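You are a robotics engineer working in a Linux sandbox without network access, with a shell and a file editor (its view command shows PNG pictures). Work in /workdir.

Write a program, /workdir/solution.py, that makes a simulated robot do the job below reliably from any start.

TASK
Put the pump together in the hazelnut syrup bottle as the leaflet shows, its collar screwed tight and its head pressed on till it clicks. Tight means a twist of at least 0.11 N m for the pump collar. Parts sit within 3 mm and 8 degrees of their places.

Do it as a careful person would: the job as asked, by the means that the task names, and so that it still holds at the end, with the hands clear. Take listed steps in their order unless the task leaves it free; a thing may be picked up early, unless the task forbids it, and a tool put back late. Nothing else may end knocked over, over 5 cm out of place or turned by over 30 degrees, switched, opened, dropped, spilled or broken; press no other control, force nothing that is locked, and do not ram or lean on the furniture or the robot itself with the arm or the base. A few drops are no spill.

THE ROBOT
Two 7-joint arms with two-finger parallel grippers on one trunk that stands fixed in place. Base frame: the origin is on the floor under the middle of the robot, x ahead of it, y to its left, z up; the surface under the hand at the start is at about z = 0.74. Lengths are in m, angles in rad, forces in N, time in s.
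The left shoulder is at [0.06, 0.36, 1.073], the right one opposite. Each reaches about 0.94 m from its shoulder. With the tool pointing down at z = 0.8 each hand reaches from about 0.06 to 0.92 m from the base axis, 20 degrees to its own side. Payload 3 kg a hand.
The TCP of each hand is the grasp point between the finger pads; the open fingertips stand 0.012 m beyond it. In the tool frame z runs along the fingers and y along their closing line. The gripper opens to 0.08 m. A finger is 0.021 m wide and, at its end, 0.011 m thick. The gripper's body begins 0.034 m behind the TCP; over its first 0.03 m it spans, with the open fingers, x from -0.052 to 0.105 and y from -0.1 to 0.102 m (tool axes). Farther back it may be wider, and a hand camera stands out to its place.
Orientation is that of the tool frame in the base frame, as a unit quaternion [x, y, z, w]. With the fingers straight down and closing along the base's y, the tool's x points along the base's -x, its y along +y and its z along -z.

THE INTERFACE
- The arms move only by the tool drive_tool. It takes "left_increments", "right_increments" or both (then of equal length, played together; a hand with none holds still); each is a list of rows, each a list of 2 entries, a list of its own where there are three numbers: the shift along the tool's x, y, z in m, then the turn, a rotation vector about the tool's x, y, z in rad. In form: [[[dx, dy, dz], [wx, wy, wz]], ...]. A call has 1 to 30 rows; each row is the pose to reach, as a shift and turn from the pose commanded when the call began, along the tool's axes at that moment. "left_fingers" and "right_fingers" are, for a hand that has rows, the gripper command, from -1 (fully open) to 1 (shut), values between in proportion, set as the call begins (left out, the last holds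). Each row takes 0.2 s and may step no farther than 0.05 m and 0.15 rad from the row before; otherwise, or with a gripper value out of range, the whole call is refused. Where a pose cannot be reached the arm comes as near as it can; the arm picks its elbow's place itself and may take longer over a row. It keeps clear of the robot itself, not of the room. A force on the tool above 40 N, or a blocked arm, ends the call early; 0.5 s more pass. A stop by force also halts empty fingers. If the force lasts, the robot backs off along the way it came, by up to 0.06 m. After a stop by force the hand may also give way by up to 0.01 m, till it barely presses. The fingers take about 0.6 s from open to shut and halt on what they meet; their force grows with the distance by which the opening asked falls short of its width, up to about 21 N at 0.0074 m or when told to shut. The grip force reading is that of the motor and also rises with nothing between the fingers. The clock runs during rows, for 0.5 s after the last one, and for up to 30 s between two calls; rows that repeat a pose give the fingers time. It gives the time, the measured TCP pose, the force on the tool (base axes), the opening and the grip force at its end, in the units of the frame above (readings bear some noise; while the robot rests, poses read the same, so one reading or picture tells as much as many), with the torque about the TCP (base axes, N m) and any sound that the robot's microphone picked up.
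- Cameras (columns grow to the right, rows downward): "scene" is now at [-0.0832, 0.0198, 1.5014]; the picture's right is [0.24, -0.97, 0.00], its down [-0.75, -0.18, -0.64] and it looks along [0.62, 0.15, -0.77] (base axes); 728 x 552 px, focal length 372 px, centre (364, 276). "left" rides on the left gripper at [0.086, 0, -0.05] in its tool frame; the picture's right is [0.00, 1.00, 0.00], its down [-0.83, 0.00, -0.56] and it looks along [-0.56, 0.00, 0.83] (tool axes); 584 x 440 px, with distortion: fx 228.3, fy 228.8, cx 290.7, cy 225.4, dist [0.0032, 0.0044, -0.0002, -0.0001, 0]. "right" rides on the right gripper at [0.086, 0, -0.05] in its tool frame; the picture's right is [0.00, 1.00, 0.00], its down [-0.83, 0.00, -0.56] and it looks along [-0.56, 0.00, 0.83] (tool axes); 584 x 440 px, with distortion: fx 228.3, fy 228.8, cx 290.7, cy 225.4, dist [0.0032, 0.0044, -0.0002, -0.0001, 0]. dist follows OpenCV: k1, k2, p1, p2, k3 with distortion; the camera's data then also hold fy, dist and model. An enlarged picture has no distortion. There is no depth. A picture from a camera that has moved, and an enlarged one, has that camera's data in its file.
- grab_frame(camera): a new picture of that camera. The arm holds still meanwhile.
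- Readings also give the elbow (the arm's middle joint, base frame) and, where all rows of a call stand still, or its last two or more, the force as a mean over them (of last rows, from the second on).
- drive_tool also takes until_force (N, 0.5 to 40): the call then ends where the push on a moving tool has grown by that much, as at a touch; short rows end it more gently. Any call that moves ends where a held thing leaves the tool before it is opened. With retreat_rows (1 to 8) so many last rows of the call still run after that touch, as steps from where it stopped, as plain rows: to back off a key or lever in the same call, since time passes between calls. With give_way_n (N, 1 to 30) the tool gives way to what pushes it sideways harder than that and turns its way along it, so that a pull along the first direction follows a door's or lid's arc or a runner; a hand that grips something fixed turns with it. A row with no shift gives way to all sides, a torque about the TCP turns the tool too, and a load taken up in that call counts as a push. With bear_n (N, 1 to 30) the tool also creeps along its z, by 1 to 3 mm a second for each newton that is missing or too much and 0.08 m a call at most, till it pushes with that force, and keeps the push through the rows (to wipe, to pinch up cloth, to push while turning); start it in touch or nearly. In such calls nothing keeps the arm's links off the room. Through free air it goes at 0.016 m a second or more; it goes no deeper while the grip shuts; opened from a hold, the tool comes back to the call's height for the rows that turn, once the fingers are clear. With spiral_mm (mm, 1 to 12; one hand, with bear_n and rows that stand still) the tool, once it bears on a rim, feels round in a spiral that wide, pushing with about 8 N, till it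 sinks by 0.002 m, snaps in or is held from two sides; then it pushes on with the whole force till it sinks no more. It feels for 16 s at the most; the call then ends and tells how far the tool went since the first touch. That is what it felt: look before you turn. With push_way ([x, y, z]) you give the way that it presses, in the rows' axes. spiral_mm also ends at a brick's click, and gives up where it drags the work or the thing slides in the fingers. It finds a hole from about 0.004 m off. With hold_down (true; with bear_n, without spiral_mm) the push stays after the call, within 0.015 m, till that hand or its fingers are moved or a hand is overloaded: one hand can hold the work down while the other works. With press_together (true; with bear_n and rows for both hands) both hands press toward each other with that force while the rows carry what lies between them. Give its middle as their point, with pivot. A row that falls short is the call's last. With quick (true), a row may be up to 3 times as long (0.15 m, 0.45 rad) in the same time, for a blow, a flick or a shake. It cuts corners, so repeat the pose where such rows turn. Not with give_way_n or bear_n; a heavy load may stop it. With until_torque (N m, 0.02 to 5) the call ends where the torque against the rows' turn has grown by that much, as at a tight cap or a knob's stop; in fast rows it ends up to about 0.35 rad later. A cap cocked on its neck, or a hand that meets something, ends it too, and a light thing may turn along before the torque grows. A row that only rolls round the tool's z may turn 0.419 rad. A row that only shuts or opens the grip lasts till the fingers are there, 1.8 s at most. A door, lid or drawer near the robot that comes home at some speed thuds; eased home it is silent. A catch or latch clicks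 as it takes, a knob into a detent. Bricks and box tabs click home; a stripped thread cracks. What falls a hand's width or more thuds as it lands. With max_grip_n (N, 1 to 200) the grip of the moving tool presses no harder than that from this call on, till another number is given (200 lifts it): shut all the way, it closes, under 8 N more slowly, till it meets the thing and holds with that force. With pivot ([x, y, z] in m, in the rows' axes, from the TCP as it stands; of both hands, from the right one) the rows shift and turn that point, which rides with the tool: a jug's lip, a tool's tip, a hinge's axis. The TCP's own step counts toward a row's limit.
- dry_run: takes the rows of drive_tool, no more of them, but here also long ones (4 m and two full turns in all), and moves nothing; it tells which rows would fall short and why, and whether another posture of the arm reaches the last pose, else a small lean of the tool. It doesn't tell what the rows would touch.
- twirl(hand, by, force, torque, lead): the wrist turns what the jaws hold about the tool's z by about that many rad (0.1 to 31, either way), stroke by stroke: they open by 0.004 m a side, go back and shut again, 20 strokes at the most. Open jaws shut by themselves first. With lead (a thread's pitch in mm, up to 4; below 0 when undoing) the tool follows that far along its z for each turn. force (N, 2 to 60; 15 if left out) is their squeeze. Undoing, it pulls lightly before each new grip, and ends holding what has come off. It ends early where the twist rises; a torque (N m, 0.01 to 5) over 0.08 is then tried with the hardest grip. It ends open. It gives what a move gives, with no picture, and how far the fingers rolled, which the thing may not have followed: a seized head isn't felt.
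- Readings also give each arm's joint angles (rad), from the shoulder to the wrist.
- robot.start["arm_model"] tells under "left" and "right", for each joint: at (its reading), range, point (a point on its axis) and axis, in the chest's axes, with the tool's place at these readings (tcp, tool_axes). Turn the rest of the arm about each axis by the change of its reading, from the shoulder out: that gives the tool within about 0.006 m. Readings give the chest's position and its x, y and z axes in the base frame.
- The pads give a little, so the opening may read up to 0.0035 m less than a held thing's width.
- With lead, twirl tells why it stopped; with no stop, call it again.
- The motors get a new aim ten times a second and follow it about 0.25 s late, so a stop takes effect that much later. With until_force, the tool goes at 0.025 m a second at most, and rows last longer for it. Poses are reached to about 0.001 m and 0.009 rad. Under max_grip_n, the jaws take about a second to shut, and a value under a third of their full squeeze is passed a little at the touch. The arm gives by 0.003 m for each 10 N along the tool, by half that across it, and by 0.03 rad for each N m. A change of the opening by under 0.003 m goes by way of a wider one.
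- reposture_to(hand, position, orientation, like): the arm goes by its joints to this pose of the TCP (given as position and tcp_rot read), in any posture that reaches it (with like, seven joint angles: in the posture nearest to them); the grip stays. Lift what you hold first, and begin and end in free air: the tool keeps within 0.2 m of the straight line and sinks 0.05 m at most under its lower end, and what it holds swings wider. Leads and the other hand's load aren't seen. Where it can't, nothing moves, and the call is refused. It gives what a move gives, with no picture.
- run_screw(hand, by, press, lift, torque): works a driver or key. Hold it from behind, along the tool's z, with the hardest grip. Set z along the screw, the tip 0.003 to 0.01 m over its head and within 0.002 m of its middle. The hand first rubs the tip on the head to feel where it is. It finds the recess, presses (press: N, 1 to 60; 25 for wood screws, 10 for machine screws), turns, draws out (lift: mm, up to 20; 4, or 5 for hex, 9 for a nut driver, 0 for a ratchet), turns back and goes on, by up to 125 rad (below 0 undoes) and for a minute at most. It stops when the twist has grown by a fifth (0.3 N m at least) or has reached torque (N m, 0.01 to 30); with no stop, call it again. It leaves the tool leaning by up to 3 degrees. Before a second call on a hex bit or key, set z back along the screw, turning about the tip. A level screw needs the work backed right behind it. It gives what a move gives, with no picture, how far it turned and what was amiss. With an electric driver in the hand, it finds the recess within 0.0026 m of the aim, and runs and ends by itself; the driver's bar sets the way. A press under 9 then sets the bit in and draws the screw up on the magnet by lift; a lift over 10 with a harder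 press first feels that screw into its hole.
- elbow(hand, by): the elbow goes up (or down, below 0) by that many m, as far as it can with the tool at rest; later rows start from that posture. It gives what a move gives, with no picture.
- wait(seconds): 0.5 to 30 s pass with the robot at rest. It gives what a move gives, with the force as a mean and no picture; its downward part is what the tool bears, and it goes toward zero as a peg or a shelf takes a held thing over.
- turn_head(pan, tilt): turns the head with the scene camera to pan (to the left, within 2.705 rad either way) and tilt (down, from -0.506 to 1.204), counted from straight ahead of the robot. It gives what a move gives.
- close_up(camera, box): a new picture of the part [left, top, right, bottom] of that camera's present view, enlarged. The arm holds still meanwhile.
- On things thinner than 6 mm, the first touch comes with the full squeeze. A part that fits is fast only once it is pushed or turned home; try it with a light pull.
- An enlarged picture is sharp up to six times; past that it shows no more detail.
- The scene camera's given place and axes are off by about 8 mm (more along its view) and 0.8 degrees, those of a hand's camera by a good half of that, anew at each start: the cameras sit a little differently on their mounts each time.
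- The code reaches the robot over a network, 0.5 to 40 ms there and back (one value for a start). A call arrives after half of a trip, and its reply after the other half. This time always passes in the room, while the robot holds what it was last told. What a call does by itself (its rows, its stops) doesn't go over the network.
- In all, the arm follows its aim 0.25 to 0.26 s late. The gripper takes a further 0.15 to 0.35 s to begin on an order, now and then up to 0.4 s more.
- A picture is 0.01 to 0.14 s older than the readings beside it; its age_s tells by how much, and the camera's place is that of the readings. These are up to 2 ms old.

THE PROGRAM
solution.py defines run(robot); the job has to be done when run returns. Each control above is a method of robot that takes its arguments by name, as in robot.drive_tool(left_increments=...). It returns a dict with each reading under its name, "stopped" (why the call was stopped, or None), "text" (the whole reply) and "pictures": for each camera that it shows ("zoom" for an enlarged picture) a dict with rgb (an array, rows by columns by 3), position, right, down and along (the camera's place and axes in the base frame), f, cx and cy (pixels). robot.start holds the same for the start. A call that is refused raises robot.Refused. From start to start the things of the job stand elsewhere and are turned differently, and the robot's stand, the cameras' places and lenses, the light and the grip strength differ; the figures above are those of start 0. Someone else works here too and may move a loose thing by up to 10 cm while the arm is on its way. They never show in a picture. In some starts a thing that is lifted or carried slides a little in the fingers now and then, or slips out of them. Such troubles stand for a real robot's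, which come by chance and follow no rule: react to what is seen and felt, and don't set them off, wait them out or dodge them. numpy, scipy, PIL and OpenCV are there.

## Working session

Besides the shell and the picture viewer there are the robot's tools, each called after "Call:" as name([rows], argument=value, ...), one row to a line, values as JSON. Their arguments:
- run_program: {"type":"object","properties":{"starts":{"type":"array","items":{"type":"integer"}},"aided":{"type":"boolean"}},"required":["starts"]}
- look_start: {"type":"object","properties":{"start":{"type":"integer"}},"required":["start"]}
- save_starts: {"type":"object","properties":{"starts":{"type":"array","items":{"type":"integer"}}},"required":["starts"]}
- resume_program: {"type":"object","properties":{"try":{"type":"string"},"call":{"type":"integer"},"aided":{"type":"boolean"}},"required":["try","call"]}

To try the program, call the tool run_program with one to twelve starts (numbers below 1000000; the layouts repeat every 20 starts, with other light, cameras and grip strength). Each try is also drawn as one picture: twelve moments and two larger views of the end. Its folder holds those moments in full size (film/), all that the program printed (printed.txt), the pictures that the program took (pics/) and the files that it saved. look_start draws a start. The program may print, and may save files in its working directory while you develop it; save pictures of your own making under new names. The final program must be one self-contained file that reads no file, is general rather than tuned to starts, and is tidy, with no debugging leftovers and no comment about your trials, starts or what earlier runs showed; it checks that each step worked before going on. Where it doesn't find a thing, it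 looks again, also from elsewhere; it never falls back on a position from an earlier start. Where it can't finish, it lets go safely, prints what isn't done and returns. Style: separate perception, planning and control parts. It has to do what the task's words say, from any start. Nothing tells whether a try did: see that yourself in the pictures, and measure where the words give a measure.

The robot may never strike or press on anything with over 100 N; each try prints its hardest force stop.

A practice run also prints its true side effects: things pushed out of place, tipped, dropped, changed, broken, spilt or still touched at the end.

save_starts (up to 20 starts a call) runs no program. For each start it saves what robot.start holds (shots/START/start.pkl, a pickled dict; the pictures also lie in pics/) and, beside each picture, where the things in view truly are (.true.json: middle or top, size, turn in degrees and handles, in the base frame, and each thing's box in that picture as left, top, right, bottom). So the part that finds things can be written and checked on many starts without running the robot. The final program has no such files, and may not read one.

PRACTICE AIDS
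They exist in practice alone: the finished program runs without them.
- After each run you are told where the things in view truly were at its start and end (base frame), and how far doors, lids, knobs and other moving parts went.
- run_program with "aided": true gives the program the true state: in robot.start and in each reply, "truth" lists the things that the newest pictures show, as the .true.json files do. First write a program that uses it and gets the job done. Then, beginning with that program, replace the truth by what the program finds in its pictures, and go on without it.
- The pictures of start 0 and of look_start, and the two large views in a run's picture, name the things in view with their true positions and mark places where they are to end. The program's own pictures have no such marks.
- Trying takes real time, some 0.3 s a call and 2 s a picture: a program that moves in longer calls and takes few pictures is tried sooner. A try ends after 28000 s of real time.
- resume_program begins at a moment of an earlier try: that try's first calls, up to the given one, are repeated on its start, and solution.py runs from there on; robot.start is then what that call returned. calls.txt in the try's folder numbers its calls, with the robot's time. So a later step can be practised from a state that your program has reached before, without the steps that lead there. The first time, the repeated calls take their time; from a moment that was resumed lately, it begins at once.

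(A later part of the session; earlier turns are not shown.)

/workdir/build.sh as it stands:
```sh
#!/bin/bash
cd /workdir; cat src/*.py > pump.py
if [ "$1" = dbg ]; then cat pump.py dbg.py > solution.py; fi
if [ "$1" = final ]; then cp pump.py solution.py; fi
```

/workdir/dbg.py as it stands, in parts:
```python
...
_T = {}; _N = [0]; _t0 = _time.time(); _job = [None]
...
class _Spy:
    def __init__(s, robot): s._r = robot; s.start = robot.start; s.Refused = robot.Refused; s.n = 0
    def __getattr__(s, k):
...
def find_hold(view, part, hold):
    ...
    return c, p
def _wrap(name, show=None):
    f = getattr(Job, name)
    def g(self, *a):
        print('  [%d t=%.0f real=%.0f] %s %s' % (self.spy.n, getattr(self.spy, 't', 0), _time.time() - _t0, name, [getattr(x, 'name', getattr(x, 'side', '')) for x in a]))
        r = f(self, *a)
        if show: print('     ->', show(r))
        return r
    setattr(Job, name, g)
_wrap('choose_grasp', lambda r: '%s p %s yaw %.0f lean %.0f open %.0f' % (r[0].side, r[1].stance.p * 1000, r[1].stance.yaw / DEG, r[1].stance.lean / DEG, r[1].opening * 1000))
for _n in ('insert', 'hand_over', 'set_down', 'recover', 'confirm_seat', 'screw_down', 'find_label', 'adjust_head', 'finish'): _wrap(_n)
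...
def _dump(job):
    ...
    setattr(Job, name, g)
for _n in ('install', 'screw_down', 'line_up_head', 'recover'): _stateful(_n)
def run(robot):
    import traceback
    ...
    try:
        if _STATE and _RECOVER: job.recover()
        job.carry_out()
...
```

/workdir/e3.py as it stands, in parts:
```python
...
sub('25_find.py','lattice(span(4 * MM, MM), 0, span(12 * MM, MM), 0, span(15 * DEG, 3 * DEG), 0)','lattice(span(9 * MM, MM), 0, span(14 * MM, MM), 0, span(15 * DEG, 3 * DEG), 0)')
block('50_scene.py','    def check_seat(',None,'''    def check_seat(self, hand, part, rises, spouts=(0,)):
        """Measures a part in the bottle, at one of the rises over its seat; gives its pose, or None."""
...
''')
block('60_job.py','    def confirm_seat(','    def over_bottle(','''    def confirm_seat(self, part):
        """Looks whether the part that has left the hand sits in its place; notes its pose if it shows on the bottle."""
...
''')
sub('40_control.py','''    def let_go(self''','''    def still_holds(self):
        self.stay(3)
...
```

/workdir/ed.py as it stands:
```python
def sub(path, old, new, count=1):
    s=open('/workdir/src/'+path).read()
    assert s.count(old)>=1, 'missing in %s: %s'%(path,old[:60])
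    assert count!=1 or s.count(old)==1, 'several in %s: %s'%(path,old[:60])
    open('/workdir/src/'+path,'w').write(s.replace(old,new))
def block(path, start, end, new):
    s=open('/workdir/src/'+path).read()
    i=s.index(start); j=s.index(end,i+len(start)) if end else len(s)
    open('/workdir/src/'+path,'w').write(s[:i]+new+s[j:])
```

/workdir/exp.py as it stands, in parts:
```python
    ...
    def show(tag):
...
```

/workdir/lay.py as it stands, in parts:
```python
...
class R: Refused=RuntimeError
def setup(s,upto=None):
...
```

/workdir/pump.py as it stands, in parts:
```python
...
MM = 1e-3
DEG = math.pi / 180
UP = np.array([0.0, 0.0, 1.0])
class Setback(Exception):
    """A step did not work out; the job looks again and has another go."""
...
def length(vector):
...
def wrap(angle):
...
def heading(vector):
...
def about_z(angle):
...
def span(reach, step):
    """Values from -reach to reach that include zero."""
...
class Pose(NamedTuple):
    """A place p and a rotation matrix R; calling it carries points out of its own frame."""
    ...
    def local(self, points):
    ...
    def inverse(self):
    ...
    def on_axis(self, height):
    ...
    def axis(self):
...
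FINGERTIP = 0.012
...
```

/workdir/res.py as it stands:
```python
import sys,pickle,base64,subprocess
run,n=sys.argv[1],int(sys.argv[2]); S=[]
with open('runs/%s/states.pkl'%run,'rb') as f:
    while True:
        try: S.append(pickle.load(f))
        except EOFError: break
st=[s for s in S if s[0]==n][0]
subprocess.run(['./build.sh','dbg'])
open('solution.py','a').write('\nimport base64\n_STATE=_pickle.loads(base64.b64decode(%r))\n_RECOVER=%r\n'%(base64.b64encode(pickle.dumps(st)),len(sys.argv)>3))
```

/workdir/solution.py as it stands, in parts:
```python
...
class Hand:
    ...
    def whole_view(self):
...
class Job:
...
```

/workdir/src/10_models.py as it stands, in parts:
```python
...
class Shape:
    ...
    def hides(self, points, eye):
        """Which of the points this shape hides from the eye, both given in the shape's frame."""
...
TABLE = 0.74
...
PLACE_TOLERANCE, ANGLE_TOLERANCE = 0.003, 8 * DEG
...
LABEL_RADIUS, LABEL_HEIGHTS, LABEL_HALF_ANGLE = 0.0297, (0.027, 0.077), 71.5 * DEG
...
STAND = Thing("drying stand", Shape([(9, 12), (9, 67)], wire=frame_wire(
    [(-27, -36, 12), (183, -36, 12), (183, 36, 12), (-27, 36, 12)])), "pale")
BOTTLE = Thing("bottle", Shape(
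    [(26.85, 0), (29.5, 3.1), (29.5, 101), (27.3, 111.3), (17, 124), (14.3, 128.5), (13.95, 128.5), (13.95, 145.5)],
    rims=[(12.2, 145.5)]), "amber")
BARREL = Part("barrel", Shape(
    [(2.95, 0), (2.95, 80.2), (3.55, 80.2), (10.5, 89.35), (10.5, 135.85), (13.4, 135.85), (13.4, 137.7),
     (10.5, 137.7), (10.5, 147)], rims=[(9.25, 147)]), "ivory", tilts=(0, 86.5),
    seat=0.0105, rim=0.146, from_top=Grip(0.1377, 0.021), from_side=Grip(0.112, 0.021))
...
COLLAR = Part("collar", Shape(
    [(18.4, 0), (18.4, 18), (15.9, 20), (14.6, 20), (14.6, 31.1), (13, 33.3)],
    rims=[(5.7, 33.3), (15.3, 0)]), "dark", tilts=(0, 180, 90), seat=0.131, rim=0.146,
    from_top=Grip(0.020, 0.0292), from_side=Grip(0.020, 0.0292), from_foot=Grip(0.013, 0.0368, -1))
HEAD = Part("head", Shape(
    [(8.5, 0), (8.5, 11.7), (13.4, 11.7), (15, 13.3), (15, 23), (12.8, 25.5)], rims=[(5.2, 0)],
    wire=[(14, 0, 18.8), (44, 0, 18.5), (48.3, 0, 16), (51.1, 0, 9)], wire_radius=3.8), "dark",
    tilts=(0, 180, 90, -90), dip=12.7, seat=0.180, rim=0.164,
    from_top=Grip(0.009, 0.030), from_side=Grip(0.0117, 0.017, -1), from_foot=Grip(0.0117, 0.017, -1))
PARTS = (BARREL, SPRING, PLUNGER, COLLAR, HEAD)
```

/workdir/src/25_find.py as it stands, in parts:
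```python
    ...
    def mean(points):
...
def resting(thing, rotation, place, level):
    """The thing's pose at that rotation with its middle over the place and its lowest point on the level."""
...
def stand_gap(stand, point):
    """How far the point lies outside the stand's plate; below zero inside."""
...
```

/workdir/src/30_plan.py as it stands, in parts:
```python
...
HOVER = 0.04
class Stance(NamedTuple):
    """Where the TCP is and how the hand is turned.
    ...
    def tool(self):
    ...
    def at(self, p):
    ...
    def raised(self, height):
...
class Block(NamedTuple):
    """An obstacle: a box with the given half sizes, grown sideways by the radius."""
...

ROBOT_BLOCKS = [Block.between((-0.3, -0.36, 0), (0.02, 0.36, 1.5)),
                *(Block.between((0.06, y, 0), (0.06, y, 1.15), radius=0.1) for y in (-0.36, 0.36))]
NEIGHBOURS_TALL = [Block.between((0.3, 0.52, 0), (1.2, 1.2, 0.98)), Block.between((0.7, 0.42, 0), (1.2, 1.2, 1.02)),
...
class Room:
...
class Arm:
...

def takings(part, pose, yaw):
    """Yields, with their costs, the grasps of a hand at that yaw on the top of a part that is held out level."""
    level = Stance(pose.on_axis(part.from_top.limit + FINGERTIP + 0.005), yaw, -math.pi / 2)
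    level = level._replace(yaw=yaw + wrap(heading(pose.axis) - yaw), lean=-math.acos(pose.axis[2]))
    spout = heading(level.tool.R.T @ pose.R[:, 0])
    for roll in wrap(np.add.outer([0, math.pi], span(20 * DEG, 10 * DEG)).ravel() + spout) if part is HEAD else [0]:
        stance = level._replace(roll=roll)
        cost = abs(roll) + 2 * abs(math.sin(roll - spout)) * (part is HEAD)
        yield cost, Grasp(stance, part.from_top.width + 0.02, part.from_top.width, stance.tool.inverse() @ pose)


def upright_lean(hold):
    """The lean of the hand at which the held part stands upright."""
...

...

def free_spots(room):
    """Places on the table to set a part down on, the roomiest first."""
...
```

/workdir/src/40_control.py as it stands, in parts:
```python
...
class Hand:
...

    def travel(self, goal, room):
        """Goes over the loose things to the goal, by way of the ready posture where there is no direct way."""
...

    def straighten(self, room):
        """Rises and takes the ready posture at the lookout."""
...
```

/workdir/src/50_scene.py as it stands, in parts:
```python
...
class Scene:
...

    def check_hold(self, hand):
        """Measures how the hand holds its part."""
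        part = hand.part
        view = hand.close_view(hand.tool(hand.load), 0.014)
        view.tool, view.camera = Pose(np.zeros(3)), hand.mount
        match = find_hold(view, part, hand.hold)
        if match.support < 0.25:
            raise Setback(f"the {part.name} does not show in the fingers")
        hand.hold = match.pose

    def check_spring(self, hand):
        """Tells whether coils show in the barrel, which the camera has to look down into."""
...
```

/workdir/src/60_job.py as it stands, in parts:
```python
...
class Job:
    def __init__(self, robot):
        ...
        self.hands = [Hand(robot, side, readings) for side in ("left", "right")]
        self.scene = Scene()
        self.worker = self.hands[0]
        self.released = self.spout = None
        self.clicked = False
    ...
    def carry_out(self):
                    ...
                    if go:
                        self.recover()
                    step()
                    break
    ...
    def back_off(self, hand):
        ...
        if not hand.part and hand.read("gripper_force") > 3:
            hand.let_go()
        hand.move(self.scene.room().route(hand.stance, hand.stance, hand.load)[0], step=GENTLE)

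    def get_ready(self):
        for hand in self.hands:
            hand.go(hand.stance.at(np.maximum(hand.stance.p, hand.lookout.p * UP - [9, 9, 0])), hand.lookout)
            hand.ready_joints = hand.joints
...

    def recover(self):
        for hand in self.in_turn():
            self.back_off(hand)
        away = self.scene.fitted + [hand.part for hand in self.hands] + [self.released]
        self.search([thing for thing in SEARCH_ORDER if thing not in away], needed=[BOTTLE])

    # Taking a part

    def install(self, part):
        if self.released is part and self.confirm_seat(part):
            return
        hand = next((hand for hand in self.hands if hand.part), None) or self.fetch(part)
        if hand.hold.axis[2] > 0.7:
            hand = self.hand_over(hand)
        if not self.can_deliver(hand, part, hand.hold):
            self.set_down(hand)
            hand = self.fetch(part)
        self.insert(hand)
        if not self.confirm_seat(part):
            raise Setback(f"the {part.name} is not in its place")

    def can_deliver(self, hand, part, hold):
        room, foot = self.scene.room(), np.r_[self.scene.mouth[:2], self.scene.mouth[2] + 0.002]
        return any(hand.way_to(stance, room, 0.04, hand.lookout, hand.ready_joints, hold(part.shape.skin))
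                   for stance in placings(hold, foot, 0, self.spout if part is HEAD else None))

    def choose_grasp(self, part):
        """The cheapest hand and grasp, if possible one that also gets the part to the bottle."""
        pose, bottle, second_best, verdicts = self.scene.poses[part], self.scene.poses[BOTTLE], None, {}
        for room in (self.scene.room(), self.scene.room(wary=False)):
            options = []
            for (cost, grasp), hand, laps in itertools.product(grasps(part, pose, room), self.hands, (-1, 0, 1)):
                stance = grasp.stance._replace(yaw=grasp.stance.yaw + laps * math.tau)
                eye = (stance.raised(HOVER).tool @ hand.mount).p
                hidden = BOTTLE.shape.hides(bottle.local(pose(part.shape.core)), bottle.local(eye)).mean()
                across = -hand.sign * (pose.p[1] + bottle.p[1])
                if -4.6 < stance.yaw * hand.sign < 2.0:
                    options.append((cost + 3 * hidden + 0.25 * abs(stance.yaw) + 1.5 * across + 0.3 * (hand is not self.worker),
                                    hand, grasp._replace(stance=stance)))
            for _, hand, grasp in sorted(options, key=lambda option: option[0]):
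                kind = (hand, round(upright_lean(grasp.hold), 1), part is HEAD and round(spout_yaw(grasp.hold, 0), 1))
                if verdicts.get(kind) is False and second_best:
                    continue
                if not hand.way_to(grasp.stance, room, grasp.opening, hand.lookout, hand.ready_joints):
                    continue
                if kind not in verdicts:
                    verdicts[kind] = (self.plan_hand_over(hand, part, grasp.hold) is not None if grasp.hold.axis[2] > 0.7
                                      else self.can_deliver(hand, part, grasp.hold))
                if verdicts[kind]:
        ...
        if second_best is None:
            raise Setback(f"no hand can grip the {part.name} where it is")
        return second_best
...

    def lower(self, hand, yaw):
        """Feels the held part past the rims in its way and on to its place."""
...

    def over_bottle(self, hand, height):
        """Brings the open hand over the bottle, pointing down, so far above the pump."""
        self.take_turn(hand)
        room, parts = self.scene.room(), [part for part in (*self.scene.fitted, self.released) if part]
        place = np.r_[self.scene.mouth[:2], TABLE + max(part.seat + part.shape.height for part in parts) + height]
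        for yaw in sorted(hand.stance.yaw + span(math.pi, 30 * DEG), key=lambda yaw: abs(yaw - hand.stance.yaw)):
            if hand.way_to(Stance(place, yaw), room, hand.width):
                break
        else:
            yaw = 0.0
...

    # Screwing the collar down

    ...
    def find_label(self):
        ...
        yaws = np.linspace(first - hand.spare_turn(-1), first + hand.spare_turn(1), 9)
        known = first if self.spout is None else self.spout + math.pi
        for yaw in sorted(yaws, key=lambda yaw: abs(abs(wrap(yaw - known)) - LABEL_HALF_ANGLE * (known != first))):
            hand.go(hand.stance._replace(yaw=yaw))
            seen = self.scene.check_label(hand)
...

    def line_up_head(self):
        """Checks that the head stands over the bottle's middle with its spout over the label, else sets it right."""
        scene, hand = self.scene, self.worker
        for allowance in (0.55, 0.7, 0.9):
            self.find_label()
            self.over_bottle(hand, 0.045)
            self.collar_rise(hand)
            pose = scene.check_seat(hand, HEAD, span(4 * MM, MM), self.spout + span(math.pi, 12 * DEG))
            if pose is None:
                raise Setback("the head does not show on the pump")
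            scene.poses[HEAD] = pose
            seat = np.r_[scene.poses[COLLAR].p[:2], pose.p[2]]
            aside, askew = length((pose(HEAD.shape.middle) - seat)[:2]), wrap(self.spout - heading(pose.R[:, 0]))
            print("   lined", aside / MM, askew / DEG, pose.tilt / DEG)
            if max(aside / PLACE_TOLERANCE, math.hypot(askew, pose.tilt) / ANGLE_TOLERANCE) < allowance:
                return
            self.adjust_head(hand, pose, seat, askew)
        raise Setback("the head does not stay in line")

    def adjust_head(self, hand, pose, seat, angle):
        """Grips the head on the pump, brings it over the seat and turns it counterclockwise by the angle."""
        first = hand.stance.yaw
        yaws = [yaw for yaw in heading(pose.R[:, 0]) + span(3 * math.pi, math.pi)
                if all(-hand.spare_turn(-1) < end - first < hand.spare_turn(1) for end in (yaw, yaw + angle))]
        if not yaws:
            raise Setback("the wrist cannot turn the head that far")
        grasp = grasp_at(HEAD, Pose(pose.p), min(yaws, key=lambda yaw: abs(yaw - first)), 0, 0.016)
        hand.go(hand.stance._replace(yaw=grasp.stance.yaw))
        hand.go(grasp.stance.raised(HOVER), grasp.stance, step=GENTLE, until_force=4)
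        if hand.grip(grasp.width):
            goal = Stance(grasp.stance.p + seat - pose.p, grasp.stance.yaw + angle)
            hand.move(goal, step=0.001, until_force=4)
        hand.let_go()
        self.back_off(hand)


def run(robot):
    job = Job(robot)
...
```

```bash
cd /workdir && cat > src/55_choose.py <<'E'


# ======================================================================================
# Planning: which hand does what
# ======================================================================================

TURNING_COST, RELAY_COST = 1.5, 5.0


def upside_down(hold):
    return hold.axis[2] > 0.7


class Planner:
    """Chooses hands, grasps and stances for the scene as it is known. It remembers the grasps that it gave out."""

    def __init__(self, scene, hands):
        self.scene, self.hands = scene, hands
        self.tried = []

    def grasp(self, part, worker, spout):
        """The hand and grasp that get the resting part to its place at the least cost, and the room planned in."""
        least, best, detours = math.inf, None, {}
        for thorough in (False, True):
            room = self.scene.room(wary=not thorough, without=part)
            for cost, hand, grasp in sorted(self._options(part, room, thorough, worker), key=lambda option: option[0]):
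                kind = (hand, round(upright_lean(grasp.hold), 1), part is HEAD and round(spout_yaw(grasp.hold, 0), 1))
                if cost + detours.get(kind, 0) >= least or not hand.can_reach(grasp.stance, room, grasp.opening):
                    continue
                if kind not in detours:
                    detours[kind] = self._detour(hand, part, grasp.hold, spout)
                if cost + detours[kind] < least:
                    least, best = cost + detours[kind], (hand, grasp, room)
            if least < 4:
                break
        if best is None:
            raise Setback(f"no hand can grip the {part.name} where it is")
        self.tried.append((best[0], best[1].stance))
        return best

    def _options(self, part, room, thorough, worker):
        pose, bottle = self.scene.poses[part], self.scene.poses[BOTTLE]
        core = bottle.local(pose(part.shape.core))
        for (cost, grasp), hand in itertools.product(grasps(part, pose, room, thorough), self.hands):
            eye = (grasp.stance.raised(HOVER).tool @ hand.mount).p
            cost += 3 * BOTTLE.shape.hides(core, bottle.local(eye)).mean() + 0.3 * (hand is not worker) + thorough
            cost -= 1.5 * hand.sign * (pose.p[1] + bottle.p[1])
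            cost += 2 * sum(other is hand and length(stance.p - grasp.stance.p) < 0.02
                            and length(stance.tool.R - grasp.stance.tool.R) < 0.5 for other, stance in self.tried)
            for yaw in grasp.stance.yaw + span(math.tau, math.tau):
                if -4.6 < yaw * hand.sign < 2.0:
                    yield cost + 0.25 * abs(yaw), hand, grasp._replace(stance=grasp.stance._replace(yaw=yaw))

    def _detour(self, hand, part, hold, spout):
        """The cost of the extra steps that it takes to get the part from this hold to its place."""
        if upside_down(hold):
            return 0.0 if self.meeting(hand, part, hold) else math.inf
        if part is HEAD and self.delivery(hand, part, hold, spout):
            return 0.0
        return TURNING_COST * (part is HEAD) if self.delivery(hand, part, hold) else RELAY_COST

    def delivery(self, hand, part, hold, spout=None):
        """A stance within reach that holds the part over the bottle, with the spout at that heading if one is given."""
        room = self.scene.room()
        options = placings(hold, self.scene.mouth + 0.002 * UP, hand.stance.yaw * (hand.part is part), spout)
        direct = (stance for stance in options if hand.part is part and hand.way_to(stance, room, 0.04))
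        roundabout = (stance for stance in options if hand.can_reach(stance, room, 0.04, hold(part.shape.skin)))
        return next(itertools.chain(direct, roundabout), None)

    def meeting(self, giver, part, hold):
        """The stance in which the giver offers the part's top, and the grasp of the other hand that faces it."""
        taker, room = self.hands[giver is self.hands[0]], self.scene.room()
        offer = Stance(np.array([0.45, 0.01 * giver.sign, 1.12]), math.pi / 2 * giver.sign,
                       wrap(upright_lean(hold) + math.pi / 2))
        if giver.can_reach(offer, room, 0.04):
            for grasp in takings(part, offer.tool @ hold, -offer.yaw):
                if taker.can_reach(backed(grasp.stance, 0.07), room, grasp.opening):
                    return offer, grasp
        return None

    def outlook(self, hand, height):
        """A stance within reach that points down over the bottle at that height, turned as little as may be."""
        room, place = self.scene.room(), np.r_[self.scene.mouth[:2], height]
        options = [Stance(place, hand.stance.yaw + turned) for turned in sorted(span(math.pi, 30 * DEG), key=abs)]
        return next((stance for stance in options if hand.way_to(stance, room, hand.width)), Stance(place))

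    def landing(self, hand):
        """A stance within reach that holds the hand's part just over a free spot of the table, as it would rest there."""
        room, lean = self.scene.room(), (upright_lean(hand.hold) + math.pi / 4) % (math.pi / 2) - math.pi / 4
        for spot, turned in itertools.product(free_spots(room), sorted(span(math.pi, 30 * DEG), key=abs)):
            stance = Stance(np.zeros(3), hand.stance.yaw + turned, lean)
            load = stance.tool(hand.load)
            stance = stance.at(spot + 0.01 * UP - np.r_[load[:, :2].mean(0), load[:, 2].min()])
            if hand.way_to(stance, room, hand.width + 0.014):
                return stance
        raise Setback(f"there is no place to set the {hand.part.name} down")
E
python3 - <<'E'
from ed import *
block('30_plan.py','def takings(','def upright_lean','''def takings(part, pose, yaw):
    """The grasps, best first, of a hand at about that yaw on the top of a part that is held out level."""
    level = Stance(pose.on_axis(part.from_top.limit + FINGERTIP + 0.005),
                   yaw + wrap(heading(pose.axis) - yaw), -math.acos(pose.axis[2]))
    spout = heading(level.tool.R.T @ pose.R[:, 0])
    rolls = wrap(np.add.outer([0, math.pi], span(20 * DEG, 10 * DEG)).ravel() + spout) if part is HEAD else [0.0]
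    stances = [level._replace(roll=roll) for roll in sorted(rolls, key=lambda r: abs(r) + 2 * abs(math.sin(r - spout)))]
    return [Grasp(stance, part.from_top.width + 0.02, part.from_top.width, stance.tool.inverse() @ pose)
            for stance in stances]


''')
sub('30_plan.py','''def free_spots(room):''','''def righting(pose, seat, yaw):
    """The stance at this yaw that grips the head as it leans on the pump, and the one that holds it upright on the seat."""
    goal, forward = grasp_at(HEAD, Pose(seat), yaw, 0).stance, about_z(yaw)[:, 0]
    offset = (pose.on_axis(goal.p[2] - seat[2]) - goal.p) @ forward
    return Stance(goal.p + offset * forward, yaw, -math.asin(pose.axis @ forward)), goal


def free_spots(room):''')
sub('40_control.py','''    def travel(self, goal, room):''','''    def can_reach(self, goal, room, opening, load=None):
        """Whether there is a free way to the goal from the ready posture."""
        return self.way_to(goal, room, opening, self.lookout, self.ready_joints, load) is not None

    def travel(self, goal, room):''')
block('50_scene.py','    def check_hold(self','    def check_spring','''    def check_hold(self, hand):
        """Measures how the hand holds its part; tells whether that shows in the fingers."""
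        view = hand.close_view(hand.tool(hand.load), 0.014)
        view.tool, view.camera = Pose(np.zeros(3)), hand.mount
        match = find_hold(view, hand.part, hand.hold)
        if match.support > 0.25:
            hand.hold = match.pose
        return match.support > 0.25

''')
sub('60_job.py','''        self.scene = Scene()
''','''        self.scene = Scene()
        self.planner = Planner(self.scene, self.hands)
''')
sub('60_job.py','''                        self.recover()
''','''                        self.recover(regrip=go % 2 == 0)
''')
sub('60_job.py','''            hand.let_go()
        hand.move(self.scene.room().route(''','''            hand.let_go()
        if not hand.part and abs(hand.stance.lean) > 55 * DEG:
            hand.move(backed(hand.stance, 0.035), step=GENTLE)
        hand.move(self.scene.room().route(''')
sub('60_job.py','hand.go(hand.stance.at(np.maximum(hand.stance.p, hand.lookout.p * UP - [9, 9, 0])), hand.lookout)','hand.go(hand.stance.raised(max(0, hand.lookout.p[2] - hand.stance.p[2])), hand.lookout)')
sub('60_job.py','''    def recover(self):
        for hand in self.in_turn():
            self.back_off(hand)
        away = self.scene.fitted + [hand.part for hand in self.hands] + [self.released]
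        self.search([thing for thing in SEARCH_ORDER if thing not in away], needed=[BOTTLE])
''','''    def recover(self, regrip):
        """Takes the hands back and looks over the table; to regrip, it sets down what is still held."""
        for hand in self.in_turn():
            self.back_off(hand)
        away = self.scene.fitted + [hand.part for hand in self.hands] + [self.released]
        self.search([thing for thing in SEARCH_ORDER if thing not in away], needed=[BOTTLE])
        for hand in self.hands:
            if regrip and hand.part:
                self.set_down(hand)
''')
block('60_job.py','    def install(self, part):','    def lower(self','''    def install(self, part):
        if self.released is part and self.confirm_seat(part):
            return
        hand = next((hand for hand in self.hands if hand.part), None) or self.fetch(part)
        if upside_down(hand.hold):
            hand = self.hand_over(hand)
        if self.planner.delivery(hand, part, hand.hold) is None:
            self.set_down(hand)
            hand = self.fetch(part)
        self.insert(hand)
        if not self.confirm_seat(part):
            raise Setback(f"the {part.name} is not in its place")

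    def fetch(self, part):
        """Picks the part up; gives the hand that holds it."""
        scene = self.scene
        if part not in scene.poses:
            self.search([part], needed=[part])
        hand, grasp, room = self.planner.grasp(part, self.worker, self.spout)
        self.take_turn(hand)
        hand.travel(scene.room().route(grasp.stance, grasp.stance, hand.load)[0], room, then=grasp)
        scene.check_bottle_roughly(hand)
        hand.set_opening(grasp.opening)
        if stand_gap(scene.poses[STAND], grasp.stance.p) < 0.04 and part is not BARREL:
            scene.check_stand(hand)
        for reach in (8 * MM, 3 * MM):
            grasp = regrasp(part, scene.check_part(hand, part, reach), grasp)
            if scene.room(wary=False, without=part).hand_clearance(grasp.stance, grasp.opening) < -1.5 * MM:
                raise Setback(f"there is no room for that grasp of the {part.name}")
            hand.go(hand.stance.at([*grasp.stance.p[:2], hand.stance.p[2]]))
            hand.go(grasp.stance.raised(HOVER), until_force=5)
        hand.settle(grasp.stance.raised(HOVER - 0.01))
        hand.go(grasp.stance.raised(0.004), step=GENTLE, until_force=4)
        hand.move(grasp.stance, step=0.0015, until_force=4)
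        hold = centred(hand.tool.inverse() @ grasp.stance.tool @ grasp.hold)
        if length(hand.stance.p - grasp.stance.p) > 0.005 or not hand.grip(grasp.width):
            hand.set_opening(max(grasp.opening, hand.width + 0.008))
            raise Setback(f"the fingers did not close on the {part.name}")
        hand.part, hand.hold = part, hold
        del scene.poses[part]
        hand.go(hand.stance.raised(0.07), step=GENTLE)
        return hand

    def hand_over(self, giver):
        """Passes a part held by its foot to the other hand, which takes it by its top."""
        part, taker, room = giver.part, self.other(giver), self.scene.room()
        self.take_turn(giver)
        plan = self.planner.meeting(giver, part, giver.hold)
        if plan is None:
            raise Setback(f"the hands cannot meet with the {part.name}")
        offer, planned = plan
        giver.travel(offer, room)
        taker.set_opening(planned.opening)
        taker.travel(backed(planned.stance, 0.14), room)
        try:
            self.measure_hold(giver)
            pose = giver.tool @ giver.hold
            grasp = min(takings(part, pose, planned.stance.yaw), key=lambda each: abs(each.stance.roll - planned.stance.roll))
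            taker.go(backed(grasp.stance, 0.05))
            taker.settle(backed(grasp.stance, 0.025))
            taker.go(grasp.stance, step=CREEP, until_force=4)
            if not taker.grip(grasp.width):
                taker.set_opening(grasp.opening)
                raise Setback(f"the other hand did not get hold of the {part.name}")
            taker.part, taker.hold = part, centred(taker.tool.inverse() @ pose)
            giver.let_go()
            giver.go(backed(giver.stance, 0.04), backed(giver.stance, 0.16), step=2 * GENTLE)
        finally:
            if not taker.part:
                taker.move(backed(taker.stance, 0.14), step=2 * GENTLE)
        self.take_turn(taker)
        return taker

    def measure_hold(self, hand):
        if not self.scene.check_hold(hand):
            raise Setback(f"the {hand.part.name} does not show in the fingers")

    def set_down(self, hand):
        """Puts the held part down on a free spot of the table."""
        self.take_turn(hand)
        self.scene.check_hold(hand)
        stance = self.planner.landing(hand)
        hand.travel(stance.raised(0.02), self.scene.room())
        hand.move(stance.raised(-0.013), step=CREEP, until_force=3)
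        part, pose = hand.part, hand.tool @ hand.hold
        self.scene.poses[part] = resting(part, pose.R, pose(part.shape.middle), TABLE)
        hand.let_go()
        self.back_off(hand)

    # Putting a part in

    def insert(self, hand):
        """Carries the held part to the bottle, lowers it into its place and lets go."""
        scene, part = self.scene, hand.part
        self.take_turn(hand)
        if abs(upright_lean(hand.hold)) > 45 * DEG:
            hand.travel(self.planner.outlook(hand, scene.mouth[2] + 0.06), scene.room())
            scene.check_mouth(hand)
        aligned = part is HEAD and self.planner.delivery(hand, part, hand.hold, self.spout)
        stance = aligned or self.planner.delivery(hand, part, hand.hold)
        if stance is None:
            raise Setback(f"there is no way to the bottle with the {part.name}")
        yaw = stance.yaw
        hand.travel(stance.raised(0.028), scene.room())
        for _ in range(3):
            before = scene.mouth
            self.measure_hold(hand)
            scene.check_mouth(hand)
            if aligned:
                yaw += wrap(spout_yaw(hand.hold, self.spout) - yaw)
            if length(scene.mouth - before) < 0.004:
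                break
            hand.go(carrying(hand.hold, yaw, scene.mouth + 0.03 * UP), step=GENTLE)
        self.lower(hand, yaw)
        self.released = part
        hand.let_go()
        self.back_off(hand)

''')
block('60_job.py','    def over_bottle(self','    # Screwing','''    def over_bottle(self, hand, height):
        """Brings the open hand over the bottle, pointing down, so far above the pump."""
        self.take_turn(hand)
        top = max(part.seat + part.shape.height for part in (*self.scene.fitted, self.released) if part)
        hand.travel(self.planner.outlook(hand, TABLE + top + height), self.scene.room())
        if hand.width < 0.045:
            hand.set_opening(0.05)

''')
sub('60_job.py','''        known = first if self.spout is None else self.spout + math.pi
        for yaw in sorted(yaws, key=lambda yaw: abs(abs(wrap(yaw - known)) - LABEL_HALF_ANGLE * (known != first))):
''','''        edges = [first] if self.spout is None else self.spout + math.pi + np.array([-1, 1]) * LABEL_HALF_ANGLE
        for yaw in sorted(yaws, key=lambda yaw: np.abs(wrap(np.subtract(edges, yaw))).min()):
''')
block('60_job.py','    def line_up_head(self','def run(robot)','''    def line_up_head(self):
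        """Checks that the head stands over the bottle's middle with its spout over the label, else sets it right."""
        scene, hand = self.scene, self.worker
        self.find_label()
        for allowance in (0.7, 0.7, 0.8, 0.9):
            self.over_bottle(hand, 0.045)
            self.collar_rise(hand)
            pose = scene.check_seat(hand, HEAD, span(4 * MM, MM), self.spout + span(math.pi, 12 * DEG))
            if pose is None:
                raise Setback("the head does not show on the pump")
            scene.poses[HEAD] = pose
            seat = np.r_[scene.poses[COLLAR].p[:2], pose.p[2]]
            aside, askew = length((pose(HEAD.shape.middle) - seat)[:2]), wrap(self.spout - heading(pose.R[:, 0]))
            print("   lined", aside / MM, askew / DEG, pose.tilt / DEG)
            if max(aside / PLACE_TOLERANCE, math.hypot(askew, pose.tilt) / ANGLE_TOLERANCE) < allowance:
                return
            self.adjust_head(hand, pose, seat, float(np.clip(askew, -100 * DEG, 100 * DEG)))
        raise Setback("the head does not stay in line")

    def adjust_head(self, hand, pose, seat, angle):
        """Grips the head on the pump, sets it upright over the seat and turns it counterclockwise by the angle."""
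        first = hand.stance.yaw
        yaws = [yaw for yaw in heading(pose.R[:, 0]) + span(3 * math.pi, math.pi)
                if all(-hand.spare_turn(-1) < end - first < hand.spare_turn(1) for end in (yaw, yaw + angle))]
        if not yaws:
            raise Setback("the wrist cannot turn the head that far")
        start, goal = righting(pose, seat, min(yaws, key=lambda yaw: abs(yaw - first)))
        hand.go(hand.stance._replace(yaw=start.yaw))
        hand.go(start.raised(HOVER), start, step=GENTLE, until_force=4)
        hand.settle(start)
        if hand.grip(HEAD.from_top.width) and hand.move(goal, step=0.001, until_force=4):
            hand.move(goal._replace(yaw=goal.yaw + angle), until_force=4)
        hand.let_go()
        self.back_off(hand)


''')
block('40_control.py','    def travel(self','    def straighten','''    def travel(self, goal, room, then=None):
        """Goes over the loose things to the goal, in a posture that also lets it go on to the grasp, if one is given.

        Where there is no direct way, it goes by way of the ready posture.
        """
        for last in (False, True):
            way = self.way_to(goal, room, self.width)
            if way and (then is None or self.arm.follow(way[1], [goal, then.stance], room, then.opening) is not None):
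                return self.go(*way[0])
            if not last:
                self.straighten(room)
        raise Setback(f"the {self.side} hand has no way to its goal")

''')
s=open('dbg.py').read()
s=s.replace('''def _wrap(name, show=None):
    f = getattr(Job, name)
    def g(self, *a):
        print('  [%d t=%.0f real=%.0f] %s %s' % (self.spy.n, getattr(self.spy, 't', 0), _time.time() - _t0, name, [getattr(x, 'name', getattr(x, 'side', '')) for x in a]))
        r = f(self, *a)
        if show: print('     ->', show(r))
        return r
    setattr(Job, name, g)
_wrap('choose_grasp', lambda r: '%s p %s yaw %.0f lean %.0f open %.0f' % (r[0].side, r[1].stance.p * 1000, r[1].stance.yaw / DEG, r[1].stance.lean / DEG, r[1].opening * 1000))''','''def _wrap(name, show=None, cls=Job):
    f = getattr(cls, name)
    def g(self, *a, **k):
        spy = _job[0].spy
        print('  [%d t=%.0f real=%.0f] %s %s' % (spy.n, getattr(spy, 't', 0), _time.time() - _t0, name, [getattr(x, 'name', getattr(x, 'side', '')) for x in a]))
        r = f(self, *a, **k)
        if show: print('     ->', show(r))
        return r
    setattr(cls, name, g)
_wrap('grasp', lambda r: '%s p %s yaw %.0f lean %.0f open %.0f margin %.0f' % (r[0].side, r[1].stance.p * 1000, r[1].stance.yaw / DEG, r[1].stance.lean / DEG, r[1].opening * 1000, r[1].margin * 1000), Planner)''')
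s=s.replace("""    def g(self, *a):
        _dump(self); print('  <state %d>' % self.spy.n); return f(self, *a)""","""    def g(self, *a, **k):
        _dump(self); print('  <state %d>' % self.spy.n); return f(self, *a, **k)""").replace('job.recover()','job.recover(False)').replace("'screw_down', 'line_up_head', 'recover'): _stateful","'screw_down', 'line_up_head', 'recover'): _stateful")
open('dbg.py','w').write(s)
E
cat > t16.py <<'E'
from lay import *
def plan_all(job,spout):
    sc=job.scene; out=[]
    for part in PARTS:
        try:
            h,g,room=job.planner.grasp(part,job.worker,spout if part is HEAD else None); job.worker=h
            d=job.planner._detour(h,part,g.hold,spout)
            out.append('%s %s y%4.0f l%3.0f o%2.0f m%.0f c%2.0f%s'%(part.name[:3],h.side[0],g.stance.yaw/DEG,g.stance.lean/DEG,(g.opening-g.width)*1000,g.margin*1000,room.hand_clearance(g.stance,g.opening)*1000,' +%.1f'%d if d else ''))
        except Setback as e: out.append('NONE '+part.name)
        sc.poses[part]=Pose(sc.seat_of(part)); sc.fitted.append(part)
    return out
if __name__=='__main__':
    for s in range(20+int(sys.argv[1]),40,2):
        t0=time.time(); print(s,' | '.join(plan_all(*setup(s))),'%.0fs'%(time.time()-t0),flush=True)
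E
./build.sh dbg; (python3 t16.py 0 > o1.txt 2>&1 &  python3 t16.py 1 > o2.txt 2>&1; wait); cat o1.txt o2.txt | sort
```

```text
Still running in the background as job /tmp/bash_jobs.1000/1cccac98de6b (pid 3636).
```

```bash
cd /workdir && cat o1.txt o2.txt | sort; ps aux | grep t16 | head -3
```

```text
20 NONE barrel | NONE spring | NONE plunger | NONE collar | NONE head 368s
21 NONE barrel | NONE spring | NONE plunger | NONE collar | NONE head 413s
agent     3668  0.0  0.0   4320  2608 ?        S    19:26   0:00 grep t16
```

```bash
cd /workdir && kill -- -$(cat /tmp/bash_jobs.1000/1cccac98de6b/pid); cat > t28.py <<'E'
from lay import *
job,sp=setup(20); h=job.hands[0]; room=job.scene.room()
print(h.arm.forearm(h.ready_joints), h.arm.forward(h.ready_joints)[1], room.clearance(h.arm.forearm(h.ready_joints)), room.hand_clearance(h.lookout,0.08))
r2=job.scene.room(without=BARREL); G=list(grasps(BARREL,job.scene.poses[BARREL],r2,False)); print(len(G)); g=min(G,key=lambda x:x[0])[1]
print(h.can_reach(g.stance,r2,g.opening), job.planner.delivery(h,BARREL,g.hold))
E
timeout 100 python3 t28.py
```

```text
[[0.27  0.207 1.297 0.058]
 [0.258 0.18  1.297 0.058]
 [0.245 0.153 1.297 0.058]
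 [0.231 0.124 1.297 0.058]
 [0.188 0.163 1.32  0.052]
 [0.145 0.2   1.343 0.052]
 [0.103 0.241 1.367 0.06 ]
 [0.061 0.305 1.394 0.065]
 [0.31  0.189 1.297 0.055]] [[ 0.06   0.36   1.073]
 [ 0.06   0.36   1.073]
 [-0.128  0.42   1.32 ]
 [-0.074  0.382  1.37 ]
 [ 0.27   0.207  1.297]
 [ 0.27   0.207  1.297]
 [ 0.35   0.17   1.19 ]] -0.02378490663682395 0.015
120
False None
```

```bash
cd /workdir && python3 - <<'E'
from ed import *
sub('30_plan.py','''ROBOT_BLOCKS = [Block.between((-0.3, -0.36, 0), (0.02, 0.36, 1.5)),
                *(Block.between((0.06, y, 0), (0.06, y, 1.15), radius=0.1) for y in (-0.36, 0.36))]''',
'''ROBOT_BLOCKS = [Block.between((0.06, y, 0), (0.06, y, 1.15), radius=0.1) for y in (-0.36, 0.36)]''')
E
./build.sh dbg; (timeout 500 python3 t16.py 0 > o1.txt 2>&1 &  timeout 500 python3 t16.py 1 > o2.txt 2>&1; wait); cat o1.txt o2.txt | sort
```

```text
20 bar l y   0 l  0 o16 m1 c15 | spr l y   0 l  0 o16 m1 c15 | plu l y-150 l 15 o16 m1 c 4 | col l y -60 l  0 o16 m1 c15 | hea l y -59 l  0 o16 m1 c15 3s
21 bar l y   0 l  0 o16 m1 c15 | spr l y   0 l  0 o16 m1 c15 | plu r y   3 l  0 o16 m1 c15 | col r y   0 l  0 o16 m1 c15 | hea r y -60 l 15 o16 m1 c 4 3s
22 bar l y   0 l  0 o16 m1 c15 | spr l y   0 l  0 o16 m1 c15 | plu l y   0 l  0 o16 m1 c10 | col l y -75 l 15 o16 m1 c13 | hea l y   0 l  0 o16 m1 c15 3s
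23 bar l y   0 l  0 o16 m1 c15 | spr r y   0 l  0 o16 m1 c11 | plu r y   0 l  0 o16 m1 c15 | col r y  15 l  0 o16 m1 c 7 | hea r y  35 l  0 o16 m1 c13 3s
24 bar l y   0 l  0 o16 m1 c15 | spr r y  15 l  0 o16 m1 c 8 | plu r y   0 l  0 o16 m1 c15 | col r y   0 l  0 o16 m1 c15 | hea r y  -9 l  0 o16 m1 c15 3s
25 bar l y   0 l  0 o16 m1 c15 | spr l y   0 l  0 o16 m1 c15 | plu l y   0 l  0 o16 m1 c15 | col l y -60 l 15 o16 m1 c12 | hea l y  35 l-20 o16 m5 c 1 5s
26 bar l y   0 l  0 o16 m1 c15 | spr r y   0 l  0 o16 m1 c15 | plu r y 120 l  0 o16 m1 c15 | col l y   0 l  0 o16 m1 c15 | hea l y -62 l  0 o16 m1 c15 4s
27 bar r y   0 l  0 o16 m1 c15 | spr r y   0 l  0 o16 m1 c12 | plu r y   0 l  0 o16 m1 c15 | col r y   0 l  0 o16 m1 c15 | hea r y -19 l-10 o16 m5 c 1 6s
28 bar l y   0 l  0 o16 m1 c15 | spr l y  30 l  0 o16 m1 c 8 | plu l y   0 l  0 o16 m1 c15 | col l y   0 l  0 o16 m1 c15 | hea l y  20 l  0 o16 m1 c15 3s
29 bar l y   0 l  0 o16 m1 c15 | spr l y   7 l-10 o16 m1 c 9 | plu l y   0 l  0 o16 m1 c15 | col l y   0 l  0 o16 m1 c14 | hea r y -15 l-15 o16 m1 c 5 4s
30 bar l y   0 l  0 o16 m1 c15 | spr l y -75 l  0 o16 m1 c10 | plu r y   0 l  0 o16 m1 c15 | col r y   0 l  0 o16 m1 c15 | hea l y-117 l  0 o16 m1 c15 4s
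31 bar r y   0 l  0 o16 m1 c15 | spr r y  60 l  0 o16 m1 c 3 | plu r y   0 l  0 o16 m1 c15 | col r y  30 l  0 o16 m1 c10 | hea r y  10 l  0 o16 m1 c15 4s
32 bar r y   0 l  0 o16 m1 c15 | spr r y   0 l  0 o16 m1 c15 | plu r y   0 l  0 o16 m1 c10 | col r y   0 l  0 o16 m1 c15 | hea r y -59 l  0 o16 m1 c15 2s
33 bar l y   0 l  0 o16 m1 c15 | spr r y   0 l  0 o16 m1 c10 | plu r y   0 l  0 o16 m1 c15 | col l y -15 l  0 o16 m1 c15 | hea l y  14 l  0 o16 m1 c15 3s
34 bar r y   0 l  0 o16 m1 c15 | spr l y-105 l  0 o16 m1 c 7 | plu r y -60 l 30 o16 m1 c 6 | col r y   0 l  0 o16 m1 c15 | hea r y  -3 l  0 o16 m1 c15 3s
35 bar l y   0 l  0 o16 m1 c15 | spr r y   0 l  0 o16 m1 c15 | plu r y   0 l  0 o16 m1 c15 | col l y   0 l  0 o16 m1 c15 | hea l y -35 l  0 o16 m1 c15 3s
36 bar l y   0 l  0 o16 m1 c15 | spr l y -15 l  0 o16 m1 c12 | plu l y-105 l  0 o16 m1 c14 | col r y -30 l  0 o16 m1 c11 | hea r y  -3 l  0 o16 m1 c 1 4s
37 bar l y   0 l  0 o16 m1 c15 | spr l y   0 l-15 o16 m1 c10 | plu r y   0 l  0 o16 m1 c15 | col r y   0 l  0 o16 m1 c15 | hea l y -81 l 15 o16 m1 c 3 +1.5 7s
38 bar r y   0 l  0 o16 m1 c15 | spr r y   0 l  0 o16 m1 c15 | plu r y   0 l  0 o16 m1 c15 | col r y   0 l  0 o16 m1 c15 | hea r y   0 l  0 o16 m1 c15 3s
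39 bar l y   0 l  0 o16 m1 c15 | spr l y  15 l  0 o16 m1 c 6 | plu l y   0 l  0 o16 m1 c15 | col r y   0 l  0 o16 m1 c15 | hea l y -10 l  0 o16 m1 c11 4s
```

```bash
cd /workdir && grep -n -E "<state|Could" runs/023_start56/printed.txt | tail -6; python3 res.py 023_start56 418
```

```text
71:  <state 217>
107:  <state 300>
128:  <state 343>
169:Could not line up the spout yet: the head does not stay in line
170:  <state 405>
174:  <state 418>
```

Call:
resume_program(try="023_start56", call=418, aided=true)

```text
start 56: the program crashed; ended at 565 s after 0 calls; force stops 0; side effects: none; picture: runs/026_start56/film.png
truly, at the start (base frame, m): hazelnut syrup bottle middle [0.446, -0.13, 0.812], turned 107.0 degrees; pump barrel middle [0.574, 0.067, 0.825], turned -82.0 degrees; pump spring middle [0.523, 0.167, 0.758], turned 176.0 degrees; pump plunger middle [0.508, -0.044, 0.767], turned -128.0 degrees; pump collar middle [0.415, 0.007, 0.756], turned 35.0 degrees; pump head middle [0.658, -0.003, 0.753], turned 102.0 degrees; drying stand middle [0.585, -0.011, 0.773], turned -82.0 degrees
truly, at the end (base frame, m): hazelnut syrup bottle middle [0.442, -0.135, 0.812], turned 106.0 degrees; pump barrel middle [0.442, -0.135, 0.824], turned -83.0 degrees; pump spring middle [0.442, -0.134, 0.861], turned 165.0 degrees; pump plunger middle [0.442, -0.134, 0.906], turned -125.0 degrees; pump collar middle [0.442, -0.135, 0.887], turned 29.0 degrees; pump head middle [0.659, -0.001, 0.751], turned 102.0 degrees
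  <state 418>
Traceback (most recent call last):
  File "solution.py", line 2174, in run
    job.carry_out()
    ~~~~~~~~~~~~~^^
  File "solution.py", line 1644, in carry_out
    step()
    ~~~~^^
  File "solution.py", line 2166, in g
    _dump(self); print('  <state %d>' % self.spy.n); return f(self, *a, **k)
                                                            ~^^^^^^^^^^^^^^^
  File "solution.py", line 2033, in line_up_head
    self.find_label()
    ~~~~~~~~~~~~~~~^^
  File "solution.py", line 2136, in g
    print('  [%d t=%.0f real=%.0f] %s %s' % (spy.n, getattr(spy, 't', 0), _time.time() - _t0, name, [getattr(x, 'name', getattr(x, 'side', '')) for x in a]))
          ~~~~~~~~~~~~~~~~~~~~~~~~~~~~~~~~^~~~~~~~~~~~~~~~~~~~~~~~~~~~~~~~~~~~~~~~~~~~~~~~~~~~~~~~~~~~~~~~~~~~~~~~~~~~~~~~~~~~~~~~~~~~~~~~~~~~~~~~~~~~~~~~~~
TypeError: must be real number, not function

Traceback (most recent call last):
  File "solution.py", line 2177, in run
    job.finish()
    ~~~~~~~~~~^^
  File "solution.py", line 2136, in g
    print('  [%d t=%.0f real=%.0f] %s %s' % (spy.n, getattr(spy, 't', 0), _time.time() - _t0, name, [getattr(x, 'name', getattr(x, 'side', '')) for x in a]))
          ~~~~~~~~~~~~~~~~~~~~~~~~~~~~~~~~^~~~~~~~~~~~~~~~~~~~~~~~~~~~~~~~~~~~~~~~~~~~~~~~~~~~~~~~~~~~~~~~~~~~~~~~~~~~~~~~~~~~~~~~~~~~~~~~~~~~~~~~~~~~~~~~~~
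TypeError: must be real number, not function
```

```bash
cd /workdir && sed -i 's/s.Refused = robot.Refused; s.n = 0/s.Refused = robot.Refused; s.n = 0; s.t = 0/' dbg.py && python3 res.py 023_start56 300 recover && cat >> solution.py <<'E'

_lu = Job.line_up_head
def _test(self):
    hand, scene = self.worker, self.scene
    def truth(tag):
        hand.whole_view(); h, c = _T['pump head'], _T['pump collar']; a = h['yaw'] * DEG - math.pi / 2
        off = about_z(-a) @ (np.array(h['centre']) - c['centre']) * 1000
        print('TRUTH', tag, 'off', (off[:2] - [19.5, 0]).round(1), 'tilt', h['tilt'], 'spin', wrap((h['yaw'] - _T['hazelnut syrup bottle']['yaw']) * DEG) / DEG, 'z', h['centre'][2], 'collar yaw', c['yaw'])
    _lu(self); truth('first')
    for dx, dy, spin in ((4, 0, 0), (0, 4, 0), (-4, 0, 0), (3, -3, 10), (0, 0, 60), (4, 0, 0)):
        pose = scene.poses[HEAD]; seat = np.r_[scene.poses[COLLAR].p[:2], pose.p[2]]
        yaw = min(heading(pose.R[:, 0]) + span(3 * math.pi, math.pi), key=lambda y: abs(y - 0.5))
        g = grasp_at(HEAD, Pose(seat), yaw, 0).stance; d = pose.R @ [dx * MM, dy * MM, 0]
        hand.go(hand.stance._replace(yaw=yaw)); hand.go(g.raised(HOVER), g, step=GENTLE); hand.grip(0.03)
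        hand.move(Stance(g.p + d, yaw + spin * DEG, -(about_z(-yaw) @ d)[0] / 0.03), step=0.001, until_force=3); hand.let_go(); self.back_off(hand)
        truth('spoilt %s %s %s' % (dx, dy, spin))
        self.find_label = lambda: None
        try: _lu(self)
        except Setback as e: print(e)
        truth('after')
Job.line_up_head = _test
E
```

```text
(no output)
```

Call:
resume_program(try="023_start56", call=300, aided=true)

```text
start 56: the program ran to its end; ended at 699 s after 297 calls; force stops 0; side effects: none; picture: runs/027_start56/film.png
truly, at the start (base frame, m): hazelnut syrup bottle middle [0.446, -0.13, 0.812], turned 107.0 degrees; pump barrel middle [0.574, 0.067, 0.825], turned -82.0 degrees; pump spring middle [0.523, 0.167, 0.758], turned 176.0 degrees; pump plunger middle [0.508, -0.044, 0.767], turned -128.0 degrees; pump collar middle [0.415, 0.007, 0.756], turned 35.0 degrees; pump head middle [0.658, -0.003, 0.753], turned 102.0 degrees; drying stand middle [0.585, -0.011, 0.773], turned -82.0 degrees
truly, at the end (base frame, m): hazelnut syrup bottle middle [0.442, -0.135, 0.812], turned 106.0 degrees; pump barrel middle [0.442, -0.135, 0.824], turned -84.0 degrees; pump plunger middle [0.443, -0.135, 0.906], turned -136.0 degrees; pump collar middle [0.442, -0.135, 0.887], turned 29.0 degrees; pump head middle [0.461, -0.13, 0.933], turned 106.0 degrees; bean funnel middle [0.53, 0.63, 0.873], turned -90.0 degrees; blue espresso cup middle [0.44, -0.69, 0.771], turned -85.0 degrees; worn burr middle [0.46, 0.46, 0.752], turned -70.0 degrees
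                                                                                                                                                                                                                                                                                                                                                                                                                                                                                                                                                                                                                                                                                                                                                                                                                                                                                                                                                                                                                                                                                                                                                                                                                                                                                                                                                                                                                                                                                                                                                                                                                                                                                                                                                                                                                                                                                                                                                                                                                                                                                                                                                                                                                                                                                                                                                                                                                                                                                                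                                                                                                  .
```

```bash
cd /workdir && grep -E "TRUTH|lined|Could|stopped|adjust|->|hold|press|heard|line" runs/027_start56/printed.txt | cut -c1-170
```

```text
     -> right p [640.02  -7.21 761.77] yaw -3 lean 0 open 46 margin 1
    [336] hold head su 0.86 vi 0.81 moved [ 0.1   0.07 -0.61] pitch -0.3 w 28.6 err [ 0.3 -0.4  1.1] tilt 0.3/0 true [0.464, -0.123, 0.973] dyaw -0.5
    [340] hold head su 0.89 vi 0.81 moved [ 0.04 -0.04 -0.  ] pitch 0.3 w 28.6 err [0.3 0.4 0.7] tilt 0.2/0 true [0.46, -0.126, 0.975] dyaw -0.3
   press 0.005 0.007137444084426736 [0.4 0.5 4.8]
   press 0.0035 0.005032197081484391 [ 0.1  1.3 10.4]
      [352] ['heard: snap']
   press 0.002 0.002032197081484388 [0.2 0.5 6.2]
Done: press on the head
   lined 1.0288088114154958 -8.663594618868089 2.091499158643094
  [372 t=486 real=647] adjust_head ['right', '', '', '']
   lined 3.8363554063229977 -0.02199482424633874 1.030709863862298
  [390 t=505 real=680] adjust_head ['right', '', '', '']
   lined 3.669088548108881 0.17097544276814933 2.3994291469512397
  [410 t=524 real=707] adjust_head ['right', '', '', '']
   lined 0.8546263040753815 -0.27161103592003155 2.113842392412954
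TRUTH first off [0.4 0.2] tilt 2 spin 0.9999999999999887 z 0.933 collar yaw 29.0
      [437] stopped: stopped in row 3 (right hand): the force on the tool changed by as much as was asked; the 
TRUTH spoilt 4 0 0 off [-0.8 -0.2] tilt 2 spin 0.0 z 0.933 collar yaw 29.0
   lined 0.39783359954546144 -0.16744723165427164 2.214859164333563
TRUTH after off [-0.8 -0.2] tilt 2 spin 0.0 z 0.933 collar yaw 29.0
      [454] stopped: stopped in row 4 (right hand): the force on the tool changed by as much as was asked; the 
TRUTH spoilt 0 4 0 off [-0.8 -0.5] tilt 2 spin 0.9999999999999887 z 0.933 collar yaw 29.0
   lined 0.3963306489939114 -0.4307000375645575 2.9668892453028994
TRUTH after off [-0.8 -0.5] tilt 2 spin 0.9999999999999887 z 0.933 collar yaw 29.0
      [471] stopped: stopped in row 3 (right hand): the force on the tool changed by as much as was asked; the 
TRUTH spoilt -4 0 0 off [-0.5  0.5] tilt 2 spin 0.9999999999999887 z 0.934 collar yaw 29.0
   lined 0.6195793554662717 -0.5756857191076644 0.6494579676724753
TRUTH after off [-0.5  0.5] tilt 2 spin 0.9999999999999887 z 0.934 collar yaw 29.0
      [488] stopped: stopped in row 5 (right hand): the force on the tool changed by as much as was asked; the 
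TRUTH spoilt 3 -3 10 off [ 0.2 -0.4] tilt 3 spin 9.0 z 0.933 collar yaw 29.0
   lined 1.1300868565617652 -8.797303204955972 4.144115084646488
  [499 t=604 real=831] adjust_head ['right', '', '', '']
   lined 0.8931480558944653 0.05737761390436064 3.3215368910829204
TRUTH after off [ 0.1 -0.4] tilt 2 spin 0.0 z 0.933 collar yaw 29.0
TRUTH spoilt 0 0 60 off [0.9 1.3] tilt 4 spin 58.99999999999999 z 0.932 collar yaw 29.0
   lined 2.869337532809851 -58.94062706660731 3.386013234215358
  [536 t=638 real=882] adjust_head ['right', '', '', '']
   lined 0.5094907097022912 0.08771669149062342 1.8017170706105683
TRUTH after off [-0.5  0.8] tilt 1 spin 0.0 z 0.933 collar yaw 29.0
TRUTH spoilt 4 0 0 off [2.9 1.1] tilt 8 spin 2.0000000000000027 z 0.931 collar yaw 29.0
   lined 4.0022963529294815 -1.7513593075522056 8.28591620413668
  [573 t=672 real=937] adjust_head ['right', '', '', '']
   lined 1.1376709931237527 0.5281920722287619 2.1147041468000323
TRUTH after off [ 0.1 -0.4] tilt 2 spin 0.0 z 0.933 collar yaw 29.0
Done: line up the spout
```

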